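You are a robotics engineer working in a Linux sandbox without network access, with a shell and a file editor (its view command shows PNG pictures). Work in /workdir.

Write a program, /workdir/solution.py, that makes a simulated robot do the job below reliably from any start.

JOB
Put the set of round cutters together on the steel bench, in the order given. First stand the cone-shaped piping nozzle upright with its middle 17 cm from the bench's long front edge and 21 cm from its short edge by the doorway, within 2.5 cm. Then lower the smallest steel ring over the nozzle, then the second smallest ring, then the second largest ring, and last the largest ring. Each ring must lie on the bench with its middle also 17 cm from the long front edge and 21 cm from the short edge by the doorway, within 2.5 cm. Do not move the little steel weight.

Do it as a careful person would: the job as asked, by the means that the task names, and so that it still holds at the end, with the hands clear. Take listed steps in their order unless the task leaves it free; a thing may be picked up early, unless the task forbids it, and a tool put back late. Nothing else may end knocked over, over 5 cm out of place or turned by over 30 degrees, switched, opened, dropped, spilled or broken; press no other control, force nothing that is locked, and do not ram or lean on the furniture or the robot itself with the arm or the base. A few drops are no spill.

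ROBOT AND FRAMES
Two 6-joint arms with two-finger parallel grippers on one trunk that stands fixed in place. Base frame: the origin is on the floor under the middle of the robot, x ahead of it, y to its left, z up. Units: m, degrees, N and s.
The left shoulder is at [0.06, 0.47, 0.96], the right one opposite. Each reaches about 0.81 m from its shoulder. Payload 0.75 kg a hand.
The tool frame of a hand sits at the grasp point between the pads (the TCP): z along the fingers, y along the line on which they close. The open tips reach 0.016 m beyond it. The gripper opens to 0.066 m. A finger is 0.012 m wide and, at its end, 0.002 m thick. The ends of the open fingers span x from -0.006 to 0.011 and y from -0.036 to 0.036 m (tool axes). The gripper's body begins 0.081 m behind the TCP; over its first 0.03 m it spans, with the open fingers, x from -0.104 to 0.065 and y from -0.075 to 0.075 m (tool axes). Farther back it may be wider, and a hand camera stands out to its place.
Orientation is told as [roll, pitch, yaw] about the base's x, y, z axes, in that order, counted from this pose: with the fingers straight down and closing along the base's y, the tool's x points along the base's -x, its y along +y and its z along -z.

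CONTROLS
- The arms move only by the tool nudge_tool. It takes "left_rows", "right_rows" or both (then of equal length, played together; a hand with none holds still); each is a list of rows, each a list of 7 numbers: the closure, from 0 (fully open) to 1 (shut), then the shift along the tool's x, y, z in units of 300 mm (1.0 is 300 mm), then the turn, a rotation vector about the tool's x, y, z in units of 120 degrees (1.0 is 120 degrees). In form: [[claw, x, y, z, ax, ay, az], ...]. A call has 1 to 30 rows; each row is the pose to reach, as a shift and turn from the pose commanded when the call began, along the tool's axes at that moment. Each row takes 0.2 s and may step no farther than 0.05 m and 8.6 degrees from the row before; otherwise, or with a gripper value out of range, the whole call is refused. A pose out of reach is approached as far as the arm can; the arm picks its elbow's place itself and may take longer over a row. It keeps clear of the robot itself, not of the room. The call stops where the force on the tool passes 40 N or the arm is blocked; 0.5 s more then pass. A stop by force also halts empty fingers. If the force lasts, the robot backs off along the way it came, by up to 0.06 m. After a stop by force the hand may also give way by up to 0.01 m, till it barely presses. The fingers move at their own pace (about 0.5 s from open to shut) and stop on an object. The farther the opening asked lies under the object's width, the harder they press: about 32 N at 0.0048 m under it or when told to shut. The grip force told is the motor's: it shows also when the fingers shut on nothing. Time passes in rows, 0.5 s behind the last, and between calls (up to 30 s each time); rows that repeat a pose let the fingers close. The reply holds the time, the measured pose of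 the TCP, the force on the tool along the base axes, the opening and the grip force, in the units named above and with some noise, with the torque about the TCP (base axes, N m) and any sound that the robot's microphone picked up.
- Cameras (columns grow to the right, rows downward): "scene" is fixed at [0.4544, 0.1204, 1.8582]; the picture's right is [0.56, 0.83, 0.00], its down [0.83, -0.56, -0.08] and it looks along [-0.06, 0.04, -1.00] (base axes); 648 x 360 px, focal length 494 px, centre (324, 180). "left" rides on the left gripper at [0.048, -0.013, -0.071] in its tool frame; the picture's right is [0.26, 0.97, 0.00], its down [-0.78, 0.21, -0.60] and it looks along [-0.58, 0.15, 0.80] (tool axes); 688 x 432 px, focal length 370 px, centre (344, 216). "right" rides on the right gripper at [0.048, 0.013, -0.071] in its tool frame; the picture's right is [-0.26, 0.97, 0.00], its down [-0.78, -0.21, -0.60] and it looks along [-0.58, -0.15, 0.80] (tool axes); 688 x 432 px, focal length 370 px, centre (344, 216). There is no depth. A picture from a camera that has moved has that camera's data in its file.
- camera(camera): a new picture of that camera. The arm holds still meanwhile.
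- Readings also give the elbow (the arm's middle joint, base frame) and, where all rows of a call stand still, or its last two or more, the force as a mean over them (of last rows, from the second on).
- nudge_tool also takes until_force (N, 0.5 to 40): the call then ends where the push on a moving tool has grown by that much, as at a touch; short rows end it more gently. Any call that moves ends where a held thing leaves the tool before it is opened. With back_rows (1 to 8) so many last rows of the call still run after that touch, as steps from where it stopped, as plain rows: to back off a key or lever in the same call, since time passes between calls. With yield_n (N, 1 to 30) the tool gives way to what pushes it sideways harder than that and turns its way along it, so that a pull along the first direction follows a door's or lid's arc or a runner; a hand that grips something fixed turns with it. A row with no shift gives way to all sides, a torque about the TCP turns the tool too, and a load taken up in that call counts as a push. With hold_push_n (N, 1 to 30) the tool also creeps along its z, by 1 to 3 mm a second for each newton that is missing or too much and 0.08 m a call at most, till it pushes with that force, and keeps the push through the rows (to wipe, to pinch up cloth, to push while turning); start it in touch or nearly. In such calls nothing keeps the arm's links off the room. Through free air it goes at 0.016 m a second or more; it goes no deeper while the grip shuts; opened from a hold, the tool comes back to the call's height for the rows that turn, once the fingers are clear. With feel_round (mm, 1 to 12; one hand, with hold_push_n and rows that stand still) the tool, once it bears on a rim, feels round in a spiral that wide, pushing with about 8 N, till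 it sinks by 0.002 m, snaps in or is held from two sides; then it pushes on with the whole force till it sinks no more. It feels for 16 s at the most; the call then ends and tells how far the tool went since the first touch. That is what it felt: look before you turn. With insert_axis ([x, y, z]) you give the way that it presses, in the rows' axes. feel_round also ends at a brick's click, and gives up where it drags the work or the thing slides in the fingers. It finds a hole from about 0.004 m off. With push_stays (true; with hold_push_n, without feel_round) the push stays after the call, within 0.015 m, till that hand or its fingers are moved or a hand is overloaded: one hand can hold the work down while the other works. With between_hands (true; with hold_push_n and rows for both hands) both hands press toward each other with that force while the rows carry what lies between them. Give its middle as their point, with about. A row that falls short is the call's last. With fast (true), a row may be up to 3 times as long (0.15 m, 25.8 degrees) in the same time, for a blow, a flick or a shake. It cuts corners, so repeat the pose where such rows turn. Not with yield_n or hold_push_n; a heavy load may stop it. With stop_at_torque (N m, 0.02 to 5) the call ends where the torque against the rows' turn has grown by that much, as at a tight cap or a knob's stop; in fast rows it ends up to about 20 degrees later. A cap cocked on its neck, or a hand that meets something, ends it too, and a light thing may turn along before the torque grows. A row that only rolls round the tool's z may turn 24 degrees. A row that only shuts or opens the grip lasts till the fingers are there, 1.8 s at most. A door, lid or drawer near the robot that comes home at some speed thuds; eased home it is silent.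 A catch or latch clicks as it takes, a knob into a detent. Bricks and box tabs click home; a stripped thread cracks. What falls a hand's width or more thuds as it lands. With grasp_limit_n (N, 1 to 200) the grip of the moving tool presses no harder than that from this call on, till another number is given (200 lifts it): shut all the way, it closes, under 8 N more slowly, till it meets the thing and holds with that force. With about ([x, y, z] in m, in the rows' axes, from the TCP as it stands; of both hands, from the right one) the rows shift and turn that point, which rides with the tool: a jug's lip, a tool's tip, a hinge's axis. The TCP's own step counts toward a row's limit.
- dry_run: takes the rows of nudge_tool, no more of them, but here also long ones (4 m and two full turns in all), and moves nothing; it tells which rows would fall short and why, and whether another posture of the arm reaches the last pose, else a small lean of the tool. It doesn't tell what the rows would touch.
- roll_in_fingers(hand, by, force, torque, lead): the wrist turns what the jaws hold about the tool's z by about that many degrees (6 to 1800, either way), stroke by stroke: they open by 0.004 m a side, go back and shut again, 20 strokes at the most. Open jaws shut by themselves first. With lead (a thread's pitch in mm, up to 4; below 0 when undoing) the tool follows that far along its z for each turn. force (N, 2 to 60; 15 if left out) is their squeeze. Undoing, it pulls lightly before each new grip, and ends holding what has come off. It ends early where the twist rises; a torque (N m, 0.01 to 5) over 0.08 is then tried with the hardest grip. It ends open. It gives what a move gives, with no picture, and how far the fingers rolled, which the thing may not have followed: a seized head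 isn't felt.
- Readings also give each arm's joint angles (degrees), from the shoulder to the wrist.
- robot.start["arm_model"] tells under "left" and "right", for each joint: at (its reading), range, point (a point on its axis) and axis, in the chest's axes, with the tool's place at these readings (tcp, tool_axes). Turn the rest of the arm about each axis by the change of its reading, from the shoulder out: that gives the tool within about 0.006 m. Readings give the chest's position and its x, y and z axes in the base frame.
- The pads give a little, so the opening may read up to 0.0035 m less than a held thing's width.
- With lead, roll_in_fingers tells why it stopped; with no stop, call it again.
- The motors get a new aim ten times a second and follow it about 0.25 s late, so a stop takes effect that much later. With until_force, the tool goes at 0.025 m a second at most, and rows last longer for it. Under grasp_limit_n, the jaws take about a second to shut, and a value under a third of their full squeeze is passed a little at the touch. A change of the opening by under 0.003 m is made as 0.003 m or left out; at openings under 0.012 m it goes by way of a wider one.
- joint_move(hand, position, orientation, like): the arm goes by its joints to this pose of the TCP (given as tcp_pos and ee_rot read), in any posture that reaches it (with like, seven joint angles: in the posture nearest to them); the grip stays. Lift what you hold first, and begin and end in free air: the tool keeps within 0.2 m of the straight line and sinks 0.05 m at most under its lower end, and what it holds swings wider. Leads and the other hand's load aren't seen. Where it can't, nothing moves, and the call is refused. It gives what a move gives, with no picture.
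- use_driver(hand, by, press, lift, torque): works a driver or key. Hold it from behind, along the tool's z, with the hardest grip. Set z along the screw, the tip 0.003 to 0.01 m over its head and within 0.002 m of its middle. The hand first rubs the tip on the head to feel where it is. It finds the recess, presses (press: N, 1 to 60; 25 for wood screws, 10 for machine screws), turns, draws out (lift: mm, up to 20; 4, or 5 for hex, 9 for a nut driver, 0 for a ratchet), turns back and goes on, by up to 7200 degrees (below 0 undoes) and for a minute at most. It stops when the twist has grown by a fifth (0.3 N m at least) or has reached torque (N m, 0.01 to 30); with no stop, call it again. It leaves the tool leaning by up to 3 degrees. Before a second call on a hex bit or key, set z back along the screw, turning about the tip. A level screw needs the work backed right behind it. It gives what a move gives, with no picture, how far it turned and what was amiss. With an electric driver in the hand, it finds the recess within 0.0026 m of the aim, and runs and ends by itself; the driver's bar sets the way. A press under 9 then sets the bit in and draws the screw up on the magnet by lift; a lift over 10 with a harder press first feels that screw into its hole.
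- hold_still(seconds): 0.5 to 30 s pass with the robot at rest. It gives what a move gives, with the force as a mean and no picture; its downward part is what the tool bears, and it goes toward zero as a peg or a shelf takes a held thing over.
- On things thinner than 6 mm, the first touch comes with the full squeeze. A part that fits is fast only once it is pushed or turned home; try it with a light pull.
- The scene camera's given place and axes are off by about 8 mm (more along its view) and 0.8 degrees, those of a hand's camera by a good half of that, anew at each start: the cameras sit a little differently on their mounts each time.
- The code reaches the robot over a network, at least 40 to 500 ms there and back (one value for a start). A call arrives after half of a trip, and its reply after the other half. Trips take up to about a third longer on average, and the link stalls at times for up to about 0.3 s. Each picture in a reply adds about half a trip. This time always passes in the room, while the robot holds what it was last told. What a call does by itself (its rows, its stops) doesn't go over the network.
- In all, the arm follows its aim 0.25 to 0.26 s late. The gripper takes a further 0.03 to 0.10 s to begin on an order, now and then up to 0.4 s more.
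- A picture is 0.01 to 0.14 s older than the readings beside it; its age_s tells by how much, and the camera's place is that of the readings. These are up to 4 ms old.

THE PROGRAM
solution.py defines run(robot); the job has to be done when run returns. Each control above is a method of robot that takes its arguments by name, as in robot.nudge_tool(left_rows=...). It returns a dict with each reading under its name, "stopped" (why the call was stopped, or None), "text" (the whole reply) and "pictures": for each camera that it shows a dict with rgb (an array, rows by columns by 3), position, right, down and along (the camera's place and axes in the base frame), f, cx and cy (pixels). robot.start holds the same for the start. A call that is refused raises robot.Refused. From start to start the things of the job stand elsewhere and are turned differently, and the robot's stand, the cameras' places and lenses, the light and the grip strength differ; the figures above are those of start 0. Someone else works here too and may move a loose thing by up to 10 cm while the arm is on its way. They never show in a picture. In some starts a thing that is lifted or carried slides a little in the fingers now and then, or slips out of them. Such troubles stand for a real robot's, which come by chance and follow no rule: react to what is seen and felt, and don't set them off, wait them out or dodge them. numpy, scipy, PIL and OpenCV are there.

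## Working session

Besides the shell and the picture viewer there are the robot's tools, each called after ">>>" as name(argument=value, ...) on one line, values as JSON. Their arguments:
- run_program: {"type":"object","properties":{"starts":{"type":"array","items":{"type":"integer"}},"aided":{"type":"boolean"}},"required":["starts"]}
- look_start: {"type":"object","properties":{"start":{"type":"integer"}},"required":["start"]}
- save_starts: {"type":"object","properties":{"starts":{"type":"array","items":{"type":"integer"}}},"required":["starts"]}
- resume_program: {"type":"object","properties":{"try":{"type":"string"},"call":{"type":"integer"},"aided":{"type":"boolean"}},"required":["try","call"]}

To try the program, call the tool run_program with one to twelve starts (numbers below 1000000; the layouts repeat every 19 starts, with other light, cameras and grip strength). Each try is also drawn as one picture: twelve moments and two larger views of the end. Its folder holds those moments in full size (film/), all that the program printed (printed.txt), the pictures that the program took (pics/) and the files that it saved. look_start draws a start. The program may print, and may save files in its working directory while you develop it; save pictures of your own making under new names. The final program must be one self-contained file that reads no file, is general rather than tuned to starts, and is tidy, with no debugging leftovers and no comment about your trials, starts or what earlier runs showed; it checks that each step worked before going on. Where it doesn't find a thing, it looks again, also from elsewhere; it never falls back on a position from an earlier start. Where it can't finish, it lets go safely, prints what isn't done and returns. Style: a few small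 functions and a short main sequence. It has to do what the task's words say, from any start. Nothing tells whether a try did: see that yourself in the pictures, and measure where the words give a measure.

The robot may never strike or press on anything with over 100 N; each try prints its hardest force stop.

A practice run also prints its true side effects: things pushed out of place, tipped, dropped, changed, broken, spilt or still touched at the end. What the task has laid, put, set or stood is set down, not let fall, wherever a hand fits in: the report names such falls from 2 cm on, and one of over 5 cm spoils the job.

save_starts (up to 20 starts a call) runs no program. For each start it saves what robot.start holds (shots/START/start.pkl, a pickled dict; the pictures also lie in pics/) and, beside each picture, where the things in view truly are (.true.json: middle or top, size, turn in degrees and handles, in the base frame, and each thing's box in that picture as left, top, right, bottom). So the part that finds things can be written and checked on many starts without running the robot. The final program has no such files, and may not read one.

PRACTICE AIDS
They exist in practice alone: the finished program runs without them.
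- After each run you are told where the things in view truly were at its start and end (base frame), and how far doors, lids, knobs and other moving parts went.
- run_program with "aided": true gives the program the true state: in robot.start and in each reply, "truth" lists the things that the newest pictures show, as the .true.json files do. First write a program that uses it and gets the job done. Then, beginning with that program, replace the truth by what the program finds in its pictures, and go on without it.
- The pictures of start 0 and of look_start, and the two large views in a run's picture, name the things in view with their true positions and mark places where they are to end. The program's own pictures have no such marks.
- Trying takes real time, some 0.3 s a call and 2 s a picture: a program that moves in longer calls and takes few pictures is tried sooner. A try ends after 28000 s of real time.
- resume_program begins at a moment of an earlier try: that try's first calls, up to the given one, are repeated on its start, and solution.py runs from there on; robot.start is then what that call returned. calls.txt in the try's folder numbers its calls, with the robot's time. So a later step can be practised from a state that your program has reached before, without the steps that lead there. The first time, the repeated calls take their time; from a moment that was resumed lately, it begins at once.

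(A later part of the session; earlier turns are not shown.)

>>> run_program(starts=[8,11,12,13,15,16,17,18], aided=true)

```text
start 8: the program ran to its end; ended at 370 s after 187 calls; force stops 0; side effects: none; picture: runs/021_start8/film.png
truly, at the start (base frame, m): star piping nozzle middle [0.459, 0.291, 0.921], turned 55.0 degrees; main bench top [1.039, 0.403, 0.9], turned -45.0 degrees; pastry ring middle [0.582, 0.24, 0.915], turned -3.0 degrees; pastry ring middle [0.344, 0.18, 0.915], turned -45.0 degrees; pastry ring middle [0.429, 0.095, 0.915], turned -45.0 degrees; pastry ring middle [0.34, 0.091, 0.915], turned -45.0 degrees; test weight middle [0.612, 0.378, 0.913], turned -45.0 degrees; bench scraper middle [0.546, 0.063, 0.911], turned -55.0 degrees
truly, at the end (base frame, m): star piping nozzle middle [0.481, 0.168, 0.921], turned 55.0 degrees; pastry ring middle [0.482, 0.164, 0.915], turned -37.0 degrees; pastry ring middle [0.483, 0.164, 0.915], turned -36.0 degrees; pastry ring middle [0.484, 0.165, 0.915], turned -32.0 degrees; pastry ring middle [0.485, 0.164, 0.915], turned -33.0 degrees; test weight middle [0.612, 0.378, 0.913], turned -45.0 degrees
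#3 PLAN nozzle l +10/0 s0.1
#24 PLAN 44 mm  l -20/0 s1.1
#50 THREAD 44 True [  0.2  -2.1 -17.8]
#61 PLAN 54 mm  l -15/0 s0.6
#82 THREAD 54 False [-0.2 -1.1 -1.6]
#94 THREAD 54 True [  0.8  -0.9 -19.5]
#104 PLAN 64 mm  l -15/1 s0.5
#130 THREAD 64 True [  0.6   0.3 -14.9]
#138 PLAN 74 mm  l -15/1 s0.5
#163 THREAD 74 False [ 1.2 -2.6  3.1]
#174 THREAD 74 True [  1.2   0.2 -20.6]
#187 Done.
#187 real 1318 pics 40

start 11: the program ran to its end; ended at 196 s after 53 calls; force stops 0; side effects: nozzle tipped; nozzle on the floor; picture: runs/021_start11/film.png
truly, at the start (base frame, m): star piping nozzle middle [0.52, 0.252, 0.921], turned 101.0 degrees; pastry ring middle [0.652, 0.185, 0.915], turned -91.0 degrees; pastry ring middle [0.445, 0.106, 0.915], turned -128.0 degrees; pastry ring middle [0.502, 0.021, 0.915], turned -45.0 degrees; pastry ring middle [0.399, 0.0, 0.915], turned 142.0 degrees; bench scraper middle [0.62, -0.011, 0.911], turned -55.0 degrees; test weight middle [0.686, 0.304, 0.913], turned -45.0 degrees
truly, at the end (base frame, m): star piping nozzle middle [0.571, 0.802, 0.007], turned -131.0 degrees; pastry ring middle [0.684, 0.165, 0.915], turned -132.0 degrees; pastry ring middle [0.445, 0.106, 0.915], turned -128.0 degrees; pastry ring middle [0.502, 0.021, 0.915], turned -45.0 degrees; pastry ring middle [0.399, 0.0, 0.915], turned 142.0 degrees
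#3 PLAN nozzle l +25/0 s0.9
#14 Trouble: the fingers did not get the nozzle
#16 PLAN nozzle l +35/0 s1.5
#20 Trouble: the nozzle is not where it seemed to be
#22 Trouble: the nozzle is out of reach
#23 PLAN nozzle l +40/0 s2.1
#27 Trouble: the nozzle is not where it seemed to be
#29 PLAN nozzle r +60/0 s31.4
#33 Trouble: the nozzle is not where it seemed to be
#35 Trouble: the nozzle is out of reach
#36 Trouble: the nozzle is out of reach
#37 PLAN nozzle l +35/0 s1.5
#39 PLAN nozzle l +35/0 s13.9
#52 Trouble: the fingers did not get the nozzle
#53 Not done. Not seen in place: nozzle, 44 mm ring, 54 mm ring, 64 mm ring, 74 mm ring.
#53 real 694 pics 12

start 12: the program ran to its end; ended at 428 s after 189 calls; force stops 0; side effects: none; picture: runs/021_start12/film.png
truly, at the start (base frame, m): star piping nozzle middle [0.525, 0.229, 0.921], turned -152.0 degrees; pastry ring middle [0.607, 0.177, 0.915], turned -43.0 degrees; pastry ring middle [0.409, 0.146, 0.915], turned 66.0 degrees; pastry ring middle [0.489, 0.035, 0.915], turned -45.0 degrees; pastry ring middle [0.4, 0.031, 0.915], turned -45.0 degrees; bench scraper middle [0.607, 0.003, 0.911], turned -55.0 degrees
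truly, at the end (base frame, m): star piping nozzle middle [0.484, 0.17, 0.921], turned -152.0 degrees; pastry ring middle [0.485, 0.169, 0.915], turned -24.0 degrees; pastry ring middle [0.483, 0.169, 0.915], turned 48.0 degrees; pastry ring middle [0.482, 0.17, 0.915], turned -24.0 degrees; pastry ring middle [0.482, 0.169, 0.915], turned -24.0 degrees
#3 PLAN nozzle l +10/0 s0.1
#25 PLAN 44 mm  l -30/0 s1.5
#51 THREAD 44 True [ -0.3  -0.3 -20.3]
#64 PLAN 54 mm  l -10/0 s0.4
#90 THREAD 54 True [ -0.5   0.8 -22.9]
#101 PLAN 64 mm  l -25/1 s1.9
#104 PLAN 64 mm  l -15/1 s0.6
#128 THREAD 64 False [ 1.7 -0.1 -1. ]
#140 THREAD 64 True [  0.2  -0.1 -19. ]
#147 PLAN 74 mm  l -20/1 s0.7
#176 THREAD 74 True [  0.8   1.6 -20.3]
#189 Done.
#189 real 1475 pics 39

start 13: the program ran to its end; ended at 323 s after 171 calls; force stops 0; side effects: none; picture: runs/021_start13/film.png
truly, at the start (base frame, m): star piping nozzle middle [0.468, -0.152, 0.921], turned -109.0 degrees; main bench top [0.97, -0.5, 0.9], turned -90.0 degrees; pastry ring middle [0.483, -0.268, 0.915], turned -27.0 degrees; pastry ring middle [0.338, -0.189, 0.915], turned -106.0 degrees; pastry ring middle [0.32, -0.291, 0.915], turned -90.0 degrees; pastry ring middle [0.255, -0.231, 0.915], turned -90.0 degrees; bench scraper middle [0.381, -0.397, 0.911], turned -100.0 degrees; dome bonbon mould middle [0.39, -0.601, 0.912], turned 180.0 degrees; mixing bowl middle [0.59, -0.451, 0.938], turned 180.0 degrees
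truly, at the end (base frame, m): star piping nozzle middle [0.406, -0.267, 0.921], turned -110.0 degrees; main bench top [0.97, -0.5, 0.9], turned -90.0 degrees; pastry ring middle [0.404, -0.267, 0.915], turned -56.0 degrees; pastry ring middle [0.402, -0.266, 0.915], turned -91.0 degrees; pastry ring middle [0.4, -0.265, 0.915], turned -88.0 degrees; pastry ring middle [0.401, -0.267, 0.915], turned -90.0 degrees; bench scraper middle [0.381, -0.397, 0.911], turned -100.0 degrees; dome bonbon mould middle [0.39, -0.601, 0.912], turned 180.0 degrees; mixing bowl middle [0.59, -0.451, 0.938], turned 180.0 degrees; rubber spatula middle [0.457, -0.75, 0.906], turned -176.0 degrees
#3 PLAN nozzle r +5/0 s0.1
#24 PLAN 44 mm  r -10/0 s0.3
#47 THREAD 44 True [  0.4   0.4 -17.9]
#61 PLAN 54 mm  r -10/0 s0.1
#83 THREAD 54 False [ 0.1  1.6 -1.3]
#94 THREAD 54 True [ -0.6   0.  -17.5]
#105 PLAN 64 mm  r -10/-1 s0.1
#129 THREAD 64 True [  0.1  -0.3 -18.2]
#136 PLAN 74 mm  r -10/-1 s0.1
#161 THREAD 74 True [ -0.2  -0.3 -17.9]
#171 Done.
#171 real 1160 pics 38

start 15: the program ran to its end; ended at 512 s after 209 calls; force stops 0; side effects: none; picture: runs/021_start15/film.png
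truly, at the start (base frame, m): star piping nozzle middle [0.407, 0.465, 0.921], turned -124.0 degrees; pastry ring middle [0.586, 0.428, 0.915], turned -63.0 degrees; pastry ring middle [0.464, 0.17, 0.915], turned 0.0 degrees; pastry ring middle [0.584, 0.17, 0.915], turned 0.0 degrees; pastry ring middle [0.524, 0.105, 0.915], turned 0.0 degrees; test weight middle [0.514, 0.5, 0.913], turned 0.0 degrees; bench scraper middle [0.69, 0.231, 0.911], turned -10.0 degrees; mixing bowl middle [0.744, 0.44, 0.938], turned -90.0 degrees
truly, at the end (base frame, m): star piping nozzle middle [0.475, 0.263, 0.921], turned -124.0 degrees; pastry ring middle [0.478, 0.265, 0.915], turned -66.0 degrees; pastry ring middle [0.479, 0.266, 0.915], turned -39.0 degrees; pastry ring middle [0.479, 0.267, 0.915], turned 5.0 degrees; pastry ring middle [0.48, 0.268, 0.915], turned 8.0 degrees; test weight middle [0.514, 0.5, 0.913], turned 0.0 degrees
#3 PLAN nozzle l +0/0 s0.0
#24 PLAN 44 mm  l -15/0 s0.5
#27 PLAN 44 mm  l -10/0 s0.2
#51 THREAD 44 True [ -0.1   0.2 -19.5]
#63 PLAN 54 mm  l -10/0 s0.4
#89 THREAD 54 True [  0.5   0.7 -18.5]
#100 PLAN 64 mm  l -35/1 s2.3
#123 THREAD 64 False [ 1.8 -1.7 -2.4]
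#132 Trouble: the left wrist does not turn that far
#134 PLAN 64 mm  l -25/-1 s2.9
#161 THREAD 64 True [ -0.4   0.  -19. ]
#169 PLAN 74 mm  l -25/1 s1.0
#196 THREAD 74 True [ -0.2  -0.8 -17.3]
#209 Done.
#209 real 1722 pics 43

start 16: the program ran to its end; ended at 422 s after 207 calls; force stops 0; side effects: none; picture: runs/021_start16/film.png
truly, at the start (base frame, m): star piping nozzle middle [0.54, 0.332, 0.921], turned -115.0 degrees; pastry ring middle [0.635, 0.242, 0.915], turned 17.0 degrees; pastry ring middle [0.414, 0.202, 0.915], turned -129.0 degrees; pastry ring middle [0.496, 0.098, 0.915], turned -45.0 degrees; pastry ring middle [0.408, 0.094, 0.915], turned -45.0 degrees; bench scraper middle [0.614, 0.066, 0.911], turned -55.0 degrees; test weight middle [0.68, 0.38, 0.913], turned -45.0 degrees
truly, at the end (base frame, m): star piping nozzle middle [0.555, 0.165, 0.921], turned -125.0 degrees; pastry ring middle [0.558, 0.165, 0.915], turned 2.0 degrees; pastry ring middle [0.557, 0.166, 0.915], turned -128.0 degrees; pastry ring middle [0.558, 0.166, 0.915], turned -23.0 degrees; pastry ring middle [0.558, 0.166, 0.915], turned -23.0 degrees
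#3 PLAN nozzle l +15/0 s0.2
#23 PLAN 44 mm  l -30/0 s1.6
#47 THREAD 44 True [  0.1   0.2 -21.5]
#59 PLAN 54 mm  l -25/0 s1.4
#81 THREAD 54 False [ 2.  -0.6 -0.5]
#94 THREAD 54 True [  0.3  -0.2 -18.1]
#105 PLAN 64 mm  l -25/1 s1.0
#127 THREAD 64 False [ 1.2 -2.4 -0.1]
#135 THREAD 64 False [ 1.2 -1.1  3.8]
#142 THREAD 64 False [0.7 1.  4.2]
#148 THREAD 64 False [1.1 0.1 0.5]
#160 THREAD 64 True [  0.    0.3 -15.7]
#168 PLAN 74 mm  l -25/1 s1.0
#194 THREAD 74 True [  0.1   0.3 -17.6]
#207 Done.
#207 real 1487 pics 46

start 17: the program ran to its end; ended at 364 s after 177 calls; force stops 0; side effects: none; picture: runs/021_start17/film.png
truly, at the start (base frame, m): star piping nozzle middle [0.499, 0.256, 0.921], turned -15.0 degrees; pastry ring middle [0.63, 0.264, 0.915], turned -166.0 degrees; pastry ring middle [0.402, 0.134, 0.915], turned -15.0 degrees; pastry ring middle [0.465, 0.059, 0.915], turned -45.0 degrees; pastry ring middle [0.373, 0.029, 0.915], turned 149.0 degrees; test weight middle [0.648, 0.342, 0.913], turned -45.0 degrees; bench scraper middle [0.582, 0.027, 0.911], turned -55.0 degrees
truly, at the end (base frame, m): star piping nozzle middle [0.517, 0.125, 0.921], turned -13.0 degrees; pastry ring middle [0.519, 0.125, 0.915], turned 154.0 degrees; pastry ring middle [0.52, 0.127, 0.915], turned -26.0 degrees; pastry ring middle [0.52, 0.128, 0.915], turned -24.0 degrees; pastry ring middle [0.521, 0.128, 0.915], turned 161.0 degrees
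#3 PLAN nozzle l +15/0 s0.2
#24 PLAN 44 mm  l -35/0 s2.1
#48 THREAD 44 True [  0.5   1.2 -18.7]
#60 PLAN 54 mm  l -25/0 s1.1
#86 THREAD 54 True [ -0.3   0.2 -17.8]
#97 PLAN 64 mm  l -25/1 s1.5
#120 THREAD 64 False [-0.3  0.1 -0.2]
#130 THREAD 64 True [  0.4   1.7 -20. ]
#138 PLAN 74 mm  l -25/1 s1.0
#164 THREAD 74 True [ -0.5   0.3 -18.8]
#177 Done.
#177 real 1280 pics 38

start 18: the program ran to its end; ended at 353 s after 172 calls; force stops 0; side effects: none; picture: runs/021_start18/film.png
truly, at the start (base frame, m): star piping nozzle middle [0.588, 0.322, 0.921], turned -35.0 degrees; pastry ring middle [0.651, 0.235, 0.915], turned -70.0 degrees; pastry ring middle [0.434, 0.157, 0.915], turned 158.0 degrees; pastry ring middle [0.508, 0.055, 0.915], turned -45.0 degrees; pastry ring middle [0.419, 0.052, 0.915], turned -45.0 degrees; test weight middle [0.692, 0.338, 0.913], turned -45.0 degrees; bench scraper middle [0.626, 0.023, 0.911], turned -55.0 degrees
truly, at the end (base frame, m): star piping nozzle middle [0.555, 0.165, 0.921], turned -47.0 degrees; pastry ring middle [0.558, 0.163, 0.915], turned -87.0 degrees; pastry ring middle [0.558, 0.164, 0.915], turned 168.0 degrees; pastry ring middle [0.56, 0.164, 0.915], turned -12.0 degrees; pastry ring middle [0.562, 0.165, 0.915], turned -12.0 degrees
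#3 PLAN nozzle l +20/0 s0.4
#25 PLAN 44 mm  l -30/0 s1.7
#50 THREAD 44 True [ -0.4  -1.  -19.6]
#63 PLAN 54 mm  l -25/0 s1.0
#89 THREAD 54 True [  0.2   0.2 -19.2]
#100 PLAN 64 mm  l -25/1 s1.7
#126 THREAD 64 True [ -0.6  -0.1 -16.7]
#134 PLAN 74 mm  l -20/1 s1.0
#159 THREAD 74 True [ -0.3   0.1 -16.9]
#172 Done.
#172 real 1257 pics 36
```

```bash
cd /workdir && ls runs | tail -12 && cat runs/021_start11/log.txt | head -120
```

```text
020_start1
020_start3
020_start4
020_start7
021_start11
021_start12
021_start13
021_start15
021_start16
021_start17
021_start18
021_start8
   joint_move left None [6.4, -32.2, 0.0, 114.2, -0.1, 98.6, 0.5]
   joint_move right None [6.2, -32.2, 0.0, 114.1, 0.1, 99.4, 0.2]
SURVEY goal [553.5 104.1] nest off [0. 0.] {'54': [446, 110], '74': [400, 4], '64': [502, 24], '44': [652, 192]} [[520, 256], [792, -134], [820, -432], [686, 312], [790, -68]] t 41 call 3
PLAN nozzle l +25/0 s0.9
    [520. 256. 900.] [553.5 104.1] offset [0. 0. 0.] twist [0. 0. 0.]
 #4 l inspect z85 err [-0.8 -0.7  0.8] 0.3 F [2 1 8] o66.0
   pic0 nozzle sup 0.78 share 1.00 d [-0.1 -2.6 -4.9] [ 2.8  1.5 15.7] lean 3 inspect
   pic0 weight sup 0.43 share 1.00 d [ 0.3  0.5 -1.7] [-0.4 -0.5  0. ] lean 1 is_weight
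   pic0 nozzle sup 0.77 share 1.00 d [ 0.3 -0.2 -0.3] [0.1 0.2 0.2] lean 3 is_weight
 #7 l take z69 err [-0.8 -1.6  0.7] 0.2 F [2 1 7] o42.2
 #8 l take z56 err [-1.  -0.8 -2.2] 0.6 F [-14  -1   0] o42.2
   pic1 nozzle sup 0.77 share 1.00 d [-0.6  1.8 -1.3] [-0.7  0.4 -5.7] lean 1 take
 #10 l take z27 err [0.7 0.7 0.2] 0.1 F [-12  -1   2] o42.2
 #13 l let_go z73 err [0.6 0.1 0. ] 0.0 F [16  0 -2] o41.8
Trouble: the fingers did not get the nozzle
 #15 l park z190 err [-2.   0.6  3.3] 0.8 F [11 -2  6] o65.6
SURVEY goal [553.5 104.1] nest off [0. 0.] {'54': [446, 110], '64': [502, 24], '74': [400, 4], '44': [652, 190]} [[792, -134], [686, 312], [790, -198], [790, -68]] t 171 call 16
PLAN nozzle l +35/0 s1.5
    [522.7 249.5 898.6] [553.5 104.1] offset [ 2.7 -6.5 -1.4] twist [-1.5 -2.7  0. ]
 #17 l inspect z84 err [-2.2  0.2 -2.9] 0.6 F [-10   0   1] o65.6
   pic2 nozzle sup 0.36 share 1.00 d [ 31.5 -10.   24.2] [-1.1  3.7 -6.9] lean 4 inspect
 #19 l inspect z109 err [0.1 1.1 0.4] 0.0 F [-1  1  6] o65.6
   pic3 nozzle sup 0.40 share 1.00 d [ 50.1 -16.4  28.1] [-1.9  1.8  2.7] lean 3 inspect
Trouble: the nozzle is not where it seemed to be
 #21 l park z190 err [-1.9  0.7  2.3] 0.7 F [ 4 -2 -8] o65.6
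SURVEY goal [553.5 104.1] nest off [0. 0.] {'54': [446, 110], '74': [400, 4], '64': [502, 24], '44': [652, 192]} [[792, -134], [686, 312], [790, -198], [790, -68]] t 268 call 22
Trouble: the nozzle is out of reach
SURVEY goal [553.5 104.1] nest off [0. 0.] {'54': [446, 110], '64': [502, 24], '74': [400, 4], '44': [652, 192]} [[792, -134], [686, 312], [790, -198], [790, -68]] t 287 call 23
PLAN nozzle l +40/0 s2.1
    [686. 312. 900.] [553.5 104.1] offset [ 2.7 -6.5 -1.4] twist [-1.5 -2.7  0. ]
 #24 l inspect z84 err [-1.8  1.7 -3.7] 0.8 F [-17   0  -1] o65.6
   pic4 nozzle sup 0.39 share 1.00 d [-10.8  -2.8  -9.9] [-3.9  0.2 26.6] lean 4 inspect
 #26 l inspect z107 err [-1.5  0.7  1.9] 0.1 F [-15   0  -2] o65.6
   pic5 nozzle sup 0.36 share 1.00 d [-12.6  -0.8 -10.8] [ -1.7   3.  -20.8] lean 3 inspect
Trouble: the nozzle is not where it seemed to be
 #28 l park z190 err [-1.5 -0.4  2.9] 0.9 F [10  0  4] o65.6
SURVEY goal [553.5 104.1] nest off [0. 0.] {'54': [446, 110], '74': [400, 4], '64': [502, 24], '44': [652, 192]} [[792, -134], [820, -432], [686, 312], [790, -198], [790, -68]] t 385 call 29
PLAN nozzle r +60/0 s31.4
    [ 820. -432.  900.] [553.5 104.1] offset [ 2.7 -6.5 -1.4] twist [0. 0. 0.]
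 #30 r inspect z84 err [-1.8  1.  -8.7] 0.8 F [-17   2   2] o66.0
   pic6 nozzle sup 0.50 share 0.55 d [-25.7 -30.6 -21.4] [ 8.2  2.7 28.5] lean 9 inspect
 #32 r inspect z93 err [-0.9 -1.2 -1.1] 0.2 F [-17   2   3] o66.0
   pic7 nozzle sup 0.43 share 0.64 d [-31.6 -28.6 -17.7] [ 7.5  0.  73. ] lean 7 inspect
Trouble: the nozzle is not where it seemed to be
 #34 r park z190 err [-0.  -0.4  0.9] 1.1 F [11 -1  7] o66.0
SURVEY goal [553.5 104.1] nest off [0. 0.] {'54': [446, 110], '74': [400, 4], '64': [502, 24], '44': [652, 192]} [[792, -134], [820, -432], [686, 312], [790, -68]] t 499 call 35
Trouble: the nozzle is out of reach
SURVEY goal [553.5 104.1] nest off [0. 0.] {'54': [446, 110], '74': [400, 4], '64': [502, 24], '44': [652, 190]} [[792, -134], [686, 312], [790, -198], [790, -68]] t 520 call 36
Trouble: the nozzle is out of reach
SURVEY goal [553.5 104.1] nest off [0. 0.] {'54': [446, 110], '74': [400, 4], '64': [502, 24], '44': [652, 192]} [[792, -134], [686, 312], [790, -198], [790, -68]] t 543 call 37
PLAN nozzle l +35/0 s1.5
    [602.7 249.5 900. ] [553.5 104.1] offset [ 2.7 -6.5 -1.4] twist [-1.5 -2.7  0. ]
 #38 l inspect z84 err [-2.9 -0.7 -3.1] 0.8 F [-15   0  -1] o65.6
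   pic8 nozzle sup 0.62 share 1.00 d [ 37.4 -53.9   1.7] [ 2.5 -1.5  0.6] lean 3 inspect
   pic8 weight sup 0.59 share 1.00 d [ 1.2 -3.2 -0.8] [0.6 2.3 0. ] lean 2 is_weight
   pic8 nozzle sup 0.64 share 1.00 d [ 1.1 -0.7 -0.5] [-0.2  0.2  0.9] lean 3 is_weight
PLAN nozzle l +35/0 s13.9
    [637.9 191.9 903. ] [553.5 104.1] offset [ 2.7 -6.5 -1.4] twist [-4.4 -2.2  0. ]
 #40 l inspect z84 err [-4.4 -0.1  0.6] 0.4 F [-18   1  -1] o65.6
   pic9 nozzle sup 0.62 share 1.00 d [-1.   2.9 -1.1] [ 1.5  3.6 14.9] lean 4 inspect
   pic9 weight sup 0.64 share 1.00 d [-6.6  2.3  4.9] [-1.5  1.2 -0. ] lean 2 is_weight
   pic9 nozzle sup 0.63 share 1.00 d [-0.2  0.2  0. ] [0.5 0.7 1.4] lean 5 is_weight
 #42 l inspect z109 err [-2.8  0.9  0.7] 0.2 F [-17   1  -4] o65.6
   pic10 nozzle sup 0.61 share 1.00 d [-1.7  1.3  3.7] [0.6 2.  2.6] lean 2 inspect
   pic10 weight sup 0.54 share 1.00 d [-0.7  8.5  1.7] [ 1.2  0.4 -0. ] lean 1 is_weight
   pic10 nozzle sup 0.61 share 1.00 d [-0.7  0.5  0.2] [-0.   0.4  1.1] lean 3 is_weight
 #45 l take z76 err [-1.2  1.2 -0.9] 0.2 F [-21   0  -2] o41.8
 #46 l take z63 err [ 0.2 -0.8  0.1] 0.1 F [-21   0  -2] o41.8
   pic11 nozzle sup 0.47 share 1.00 d [-2.5 -5.1 -7.5] [ 0.  -0.2 11.2] lean 0 take
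 #48 l take z31 err [-0.5  1.6 -1.5] 0.1 F [-21   1  -1] o41.8
 #51 l let_go z72 err [-0.7  0.6  0.5] 0.2 F [26 -1  0] o42.5
Trouble: the fingers did not get the nozzle
 #53 l park z190 err [-1.9 -1.   1. ] 0.5 F [10 -2  5] o66.0
Not done. Not seen in place: nozzle, 44 mm ring, 54 mm ring, 64 mm ring, 74 mm ring.
real 694 pics 12
```

```bash
cd /workdir && wc -l src/*.py && cat src/a_head.py src/c_arm.py
```

```text
  103 src/a_head.py
  267 src/b_vision.py
  181 src/c_arm.py
  202 src/d_scene.py
  116 src/e_plan.py
  376 src/f_job.py
 1245 total
"""Stand the piping nozzle at its place on the steel bench and nest the four rings over it."""
import itertools

import cv2
import numpy as np
from scipy import ndimage
from scipy.linalg import block_diag
from scipy.optimize import linear_sum_assignment
from scipy.spatial.transform import Rotation

BENCH_Z = 0.90
FROM_FRONT, FROM_SIDE, TOLERANCE = 0.17, 0.21, 0.025
CELL = 0.002
PATIENCE = 8  # rounds without progress before the job is given up
LEVEL = 12  # degrees of lean up to which a thing seems to stand level
UP = np.array([0.0, 0.0, 1.0])
TOOL_DOWN = np.diag([-1.0, 1.0, -1.0])


class Trouble(Exception):
    """A step did not go as it should."""


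def turn(vector):
    return cv2.Rodrigues(np.array(vector, float))[0]


def turn_between(start, end):
    return Rotation.from_matrix(end @ start.T).as_rotvec()


def yawed(degrees):
    return turn((0, 0, np.radians(degrees)))


def pitched(degrees):
    return turn((0, np.radians(degrees), 0))


def lean(axes):
    """Degrees by which these axes are off upright."""
    return np.degrees(np.arctan2(np.hypot(*axes[:2, 2]), axes[2, 2]))


def righting(axes):
    """The least turn that stands these axes upright."""
    return np.cross(axes[:, 2], UP) / np.sinc(lean(axes) / 180)


def bearing(vector):
    return np.degrees(np.arctan2(vector[1], vector[0]))


def box(xs, ys, zs):
    """The corners of a box that is given in mm."""
    return np.array([[x, y, z] for x in xs for y in ys for z in zs]) / 1000


def unit(vectors):
    return vectors / (np.linalg.norm(vectors, axis=-1, keepdims=True) + 1e-12)


def apart(a, b):
    """Level distance between two places."""
    return float(np.linalg.norm(a[:2] - b[:2]))


def below(place):
    """The spot on the bench under a place."""
    return np.r_[place[:2], BENCH_Z]


def off_path(place, start, end):
    """Level distance of a place from the straight way between two others."""
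    way = (end - start)[:2]
    return apart(place, start + (end - start) * np.clip((place - start)[:2] @ way / (way @ way + 1e-9), 0, 1))


class Pose:
    """A place and three axes (the matrix's columns)."""

    def __init__(self, place, axes=None):
        self.place = np.array(place, float)
        self.axes = np.eye(3) if axes is None else axes

    def __matmul__(self, other):
        return Pose(self.carry(other.place), self.axes @ other.axes)

    def inverse(self):
        return Pose(-self.axes.T @ self.place, self.axes.T)

    def carry(self, points):
        return self.place + np.asarray(points) @ self.axes.T

    def local(self, points):
        return (points - self.place) @ self.axes

    def moved(self, shift, spin=(0, 0, 0)):
        return Pose(self.place + shift, turn(spin) @ self.axes)

    def gap_to(self, other):
        return np.r_[other.place - self.place, turn_between(self.axes, other.axes)]



# ---------------------------------------------------------------- the arms

def hand_axes(yaw, tilt):
    """Tool axes with the fingers leaning by tilt toward the heading yaw; a tilt below 0 turns the camera's side up."""
    return yawed(yaw) @ pitched(-tilt) @ TOOL_DOWN


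def between(start, end, pace):
    """Poses from start to end, at most pace and a few degrees apart."""
    gap = start.gap_to(end)
    count = int(np.ceil(max(np.linalg.norm(gap[:3]) / pace, np.linalg.norm(gap[3:]) / (2.8 * pace), 1e-6)))
    return [start.moved(gap[:3] * share, gap[3:] * share) for share in np.arange(1, count + 1) / count]


def aloft(pose):
    """The pose drawn back along the fingers till it is above all that stands on the bench."""
    return pose @ Pose([0, 0, max(0, BENCH_Z + 0.125 - pose.place[2]) / min(pose.axes[2, 2], -0.3)])


class Arm:
    """One arm: its model, its readings, and moves that allow for its soft joints."""
    UPPER, FORE, HAND, SPAN = 0.306, 0.300, 0.200, 0.066
    BODY = [box((-22, 22), (-76, 76), (-96, -72)), box((40, 62), (-26, 26), (-92, -71)),
            box((-112, -20), (-24, 24), (-135, -86)), box((-35, 40), (-40, 40), (-200, -96))]
    # Degrees that a joint rests beyond its command after rising and after falling: at no reach, and more per metre.
    RISEN = np.array([[-0.1, -0.3, 0.0, -0.12, -0.1, -0.1], [0, 1.4, 0, 0, 0, 0]])
    FALLEN = np.array([[0.1, 0.15, 0.55, 0.12, 0.25, 0.1], [0, 4.5, 0, 0, 0, 0]])

    def __init__(self, robot, side):
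        self.robot, self.side, self.reading = robot, side, robot.start
        chest = Pose(robot.start['chest position'], np.array(robot.start['chest axes']).T)
        self.shoulder = chest.carry(robot.start['arm_model'][side]['point'][1])
        self.claw, self.aim, self.adrift = 0.0, self.told, True
        # What the pictures tell of the readings' errors: the hand's twist, the camera's seat, the offset from the scene picture.
        self.twist, self.seat, self.offset = np.zeros(3), Pose(np.zeros(3)), np.zeros(3)

    def read(self, name):
        return np.array(self.reading[f'{self.side}_{name}'], float)

    @property
    def opening(self):
        return float(self.read('opening'))

    @property
    def told(self):
        """The tool's pose as the motors tell it."""
        return Pose(self.read('tcp_pos'), Rotation.from_euler('xyz', self.read('ee_rot'), degrees=True).as_matrix() @ TOOL_DOWN)

    @property
    def tool(self):
        return self.twisted(self.told, 1)

    def heading(self, place):
        return bearing(place - self.shoulder)

    def twisted(self, pose, sense):
        return pose.moved(0, sense * yawed(self.heading(pose.place)) @ self.twist)

    def posture(self, pose):
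        """The six joint angles for a pose, or for the nearest one that the arm stretches to."""
        wrist = pose.place - self.HAND * pose.axes[:, 2] - self.shoulder
        far = np.linalg.norm(wrist)
        rise, raised, bent = np.degrees(np.arccos(np.clip(
            [wrist[2] / far, (far ** 2 + self.UPPER ** 2 - self.FORE ** 2) / (2 * far * self.UPPER),
             (far ** 2 - self.UPPER ** 2 - self.FORE ** 2) / (2 * self.UPPER * self.FORE)], -1, 1)))
        hand = (yawed(bearing(wrist)) @ pitched(rise - raised + bent)).T @ pose.axes
        return np.array([bearing(wrist), rise - raised, bent, bearing(hand[:, 2]), lean(hand), bearing(hand[2] * [-1, 1, 1])])

    def chain(self, joints):
        """The places of the elbow and the wrist, and the tool's pose, at these joint angles."""
        upper = Pose(self.shoulder, yawed(joints[0]) @ pitched(joints[1]))
        elbow = upper @ Pose(self.UPPER * UP, pitched(joints[2]))
        wrist = elbow @ Pose(self.FORE * UP, yawed(joints[3]) @ pitched(joints[4]) @ yawed(joints[5]))
        return elbow.place, wrist.place, wrist @ Pose(self.HAND * UP)

    def strain(self, *poses):
        """How awkward the worst of these poses is for the arm; out of reach it is infinite."""
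        worst = 0
        for pose in poses:
            _, _, elbow, forearm, wrist, roll = self.posture(self.twisted(pose.moved(self.offset), -1))
            ease = min(1, (elbow - 16) / 32, (140 - elbow) / 10, (90 - abs(forearm)) / 30,
                       (120 - wrist) / 15, (wrist - 15) / 15, (168 - abs(roll)) / 6)
            if ease < 0:
                return np.inf
            worst = max(worst, 6 * (1 - ease) ** 2 + (lean(-pose.axes) / 45) ** 2 + (forearm / 50) ** 2 + (roll / 400) ** 2)
        return worst

    def send(self, aims):
        """Command a row for each pose."""
        rows = [[self.claw, *(self.aim.local(aim.place) / 0.3).tolist(),
                 *(np.degrees(turn_between(self.aim.axes, aim.axes) @ self.aim.axes) / 120).tolist()] for aim in aims]
        self.reading = self.robot.nudge_tool(**{f'{self.side}_rows': rows})
        self.aim = aims[-1]
        if self.reading['stopped']:
            self.aim, self.adrift = self.told, True
            raise Trouble(f'the {self.side} arm {self.reading["stopped"]}')

    def move(self, *poses, pace=0.025):
        """Go straight from pose to pose, leading each joint by what friction holds it back."""
        here, joints, aims = self.told, self.posture(self.told), [self.aim]
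        lag = joints - self.posture(self.aim)
        for pose in poses:
            for here in between(here, self.twisted(pose, -1), pace):
                wanted, reach = self.posture(here), np.array([1, apart(here.place, self.shoulder)])
                if np.abs(wanted - joints).max() > 90:
                    raise Trouble(f'the {self.side} wrist does not turn that far')
                band = np.array([reach @ self.RISEN, reach @ self.FALLEN])
                risen, fallen = band - self.adrift * band.mean(0)
                driven = np.abs(wanted - joints) > [0.04, 0.12, 0.06, 0.06, 0.06, 0.1]
                lag[driven] = np.where(wanted > joints, lag.clip(risen - 0.7, risen), lag.clip(fallen, fallen + 0.7))[driven]
                joints[driven] = wanted[driven]
                aims += between(aims[-1], self.chain(joints - lag)[2], 0.048)
            aims += aims[-1:] * 2
        for first in range(1, len(aims), 30):
            self.send(aims[first:first + 30])

    def settle(self, pose, within=0.0015, pace=0.015):
        """Go to a pose and correct till the tool is there."""
        for _ in range(4):
            self.move(pose, pace=pace)
            miss = np.linalg.norm((pose.place - self.tool.place) * [1, 1, 0.6])
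            if miss < within:
                return
        if miss > 0.005:
            raise Trouble(f'something is in the way of the {self.side} hand')

    def turning(self, start, end):
        """Poses that lead to the end without the wrist taking a short cut through its stop."""
        first, last = self.posture(start), self.posture(end)
        count = int(abs(last[5] - first[5]) / 100) + 1
        return [self.chain(first + (last - first) * k / count)[2] for k in range(1, count)] + [end]

    def travel(self, pose):
        """Go to a pose, passing high over the bench."""
        self.move(aloft(self.tool), *self.turning(aloft(self.tool), aloft(pose)), pose, pace=0.04)

    def park(self):
        """Go to the side of the robot, clear of the bench and of the scene camera's view."""
        place = self.shoulder * [1, 0.96, 1] + [0.18, 0, 0.13]
        pose = Pose(place, hand_axes(self.heading(place), 0))
        if np.linalg.norm(self.tool.place - place) > 0.04 and self.reading is not self.robot.start:
            self.travel(pose)
        if self.adrift:
            self.reading = self.robot.joint_move(hand=self.side, position=place.tolist(), orientation=[0, 0, self.heading(place)],
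                                                 like=list(self.robot.start[f'{self.side}_joint angles']))
            self.adrift = bool(self.reading['stopped'])
            self.aim = self.told if self.adrift else pose

    def grip(self, opening):
        """Open or shut the fingers on the spot."""
        self.claw = float(np.clip(1 - opening / self.SPAN, 0, 1))
        self.send([self.aim] * 4)

    def links(self):
        """Convex bodies that cover the arm."""
        elbow, wrist, _ = self.chain(self.posture(self.told))
        cube = box((-45, 45), (-45, 45), (-45, 45))
        limbs = [np.vstack([cube + elbow, cube + end]) for end in (self.shoulder, wrist)]
        return limbs + [self.tool.carry(part) for part in self.BODY + Fingers(self.opening).bodies()]

    def calibrate(self, picture):
        """Find how the hand's camera sits, from the open fingers in its picture."""
        seen = find(View(picture), Fingers(self.SPAN), self.told, (0.004, 0.005, 0.01, 0.01))
        self.seat = seen.pose.inverse() @ self.told

    def look(self):
        """A new picture from the hand, with the fingers left out."""
        view = View(self.robot.camera(camera=self.side)['pictures'][self.side], self.tool @ self.seat @ self.told.inverse())
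        for finger in Fingers(self.opening).bodies():
            view.block(self.tool.carry(finger), 4)
        return view

    def level_by(self, pose):
        """Correct the hand's twist by a thing that stands level; tells that thing's corrected pose."""
        in_hand = self.tool.inverse() @ pose
        twist = self.twist + righting(pose.axes) @ yawed(self.heading(self.tool.place))
        if np.linalg.norm(twist) < np.radians(LEVEL):
            self.twist = twist
        return self.tool @ in_hand
```

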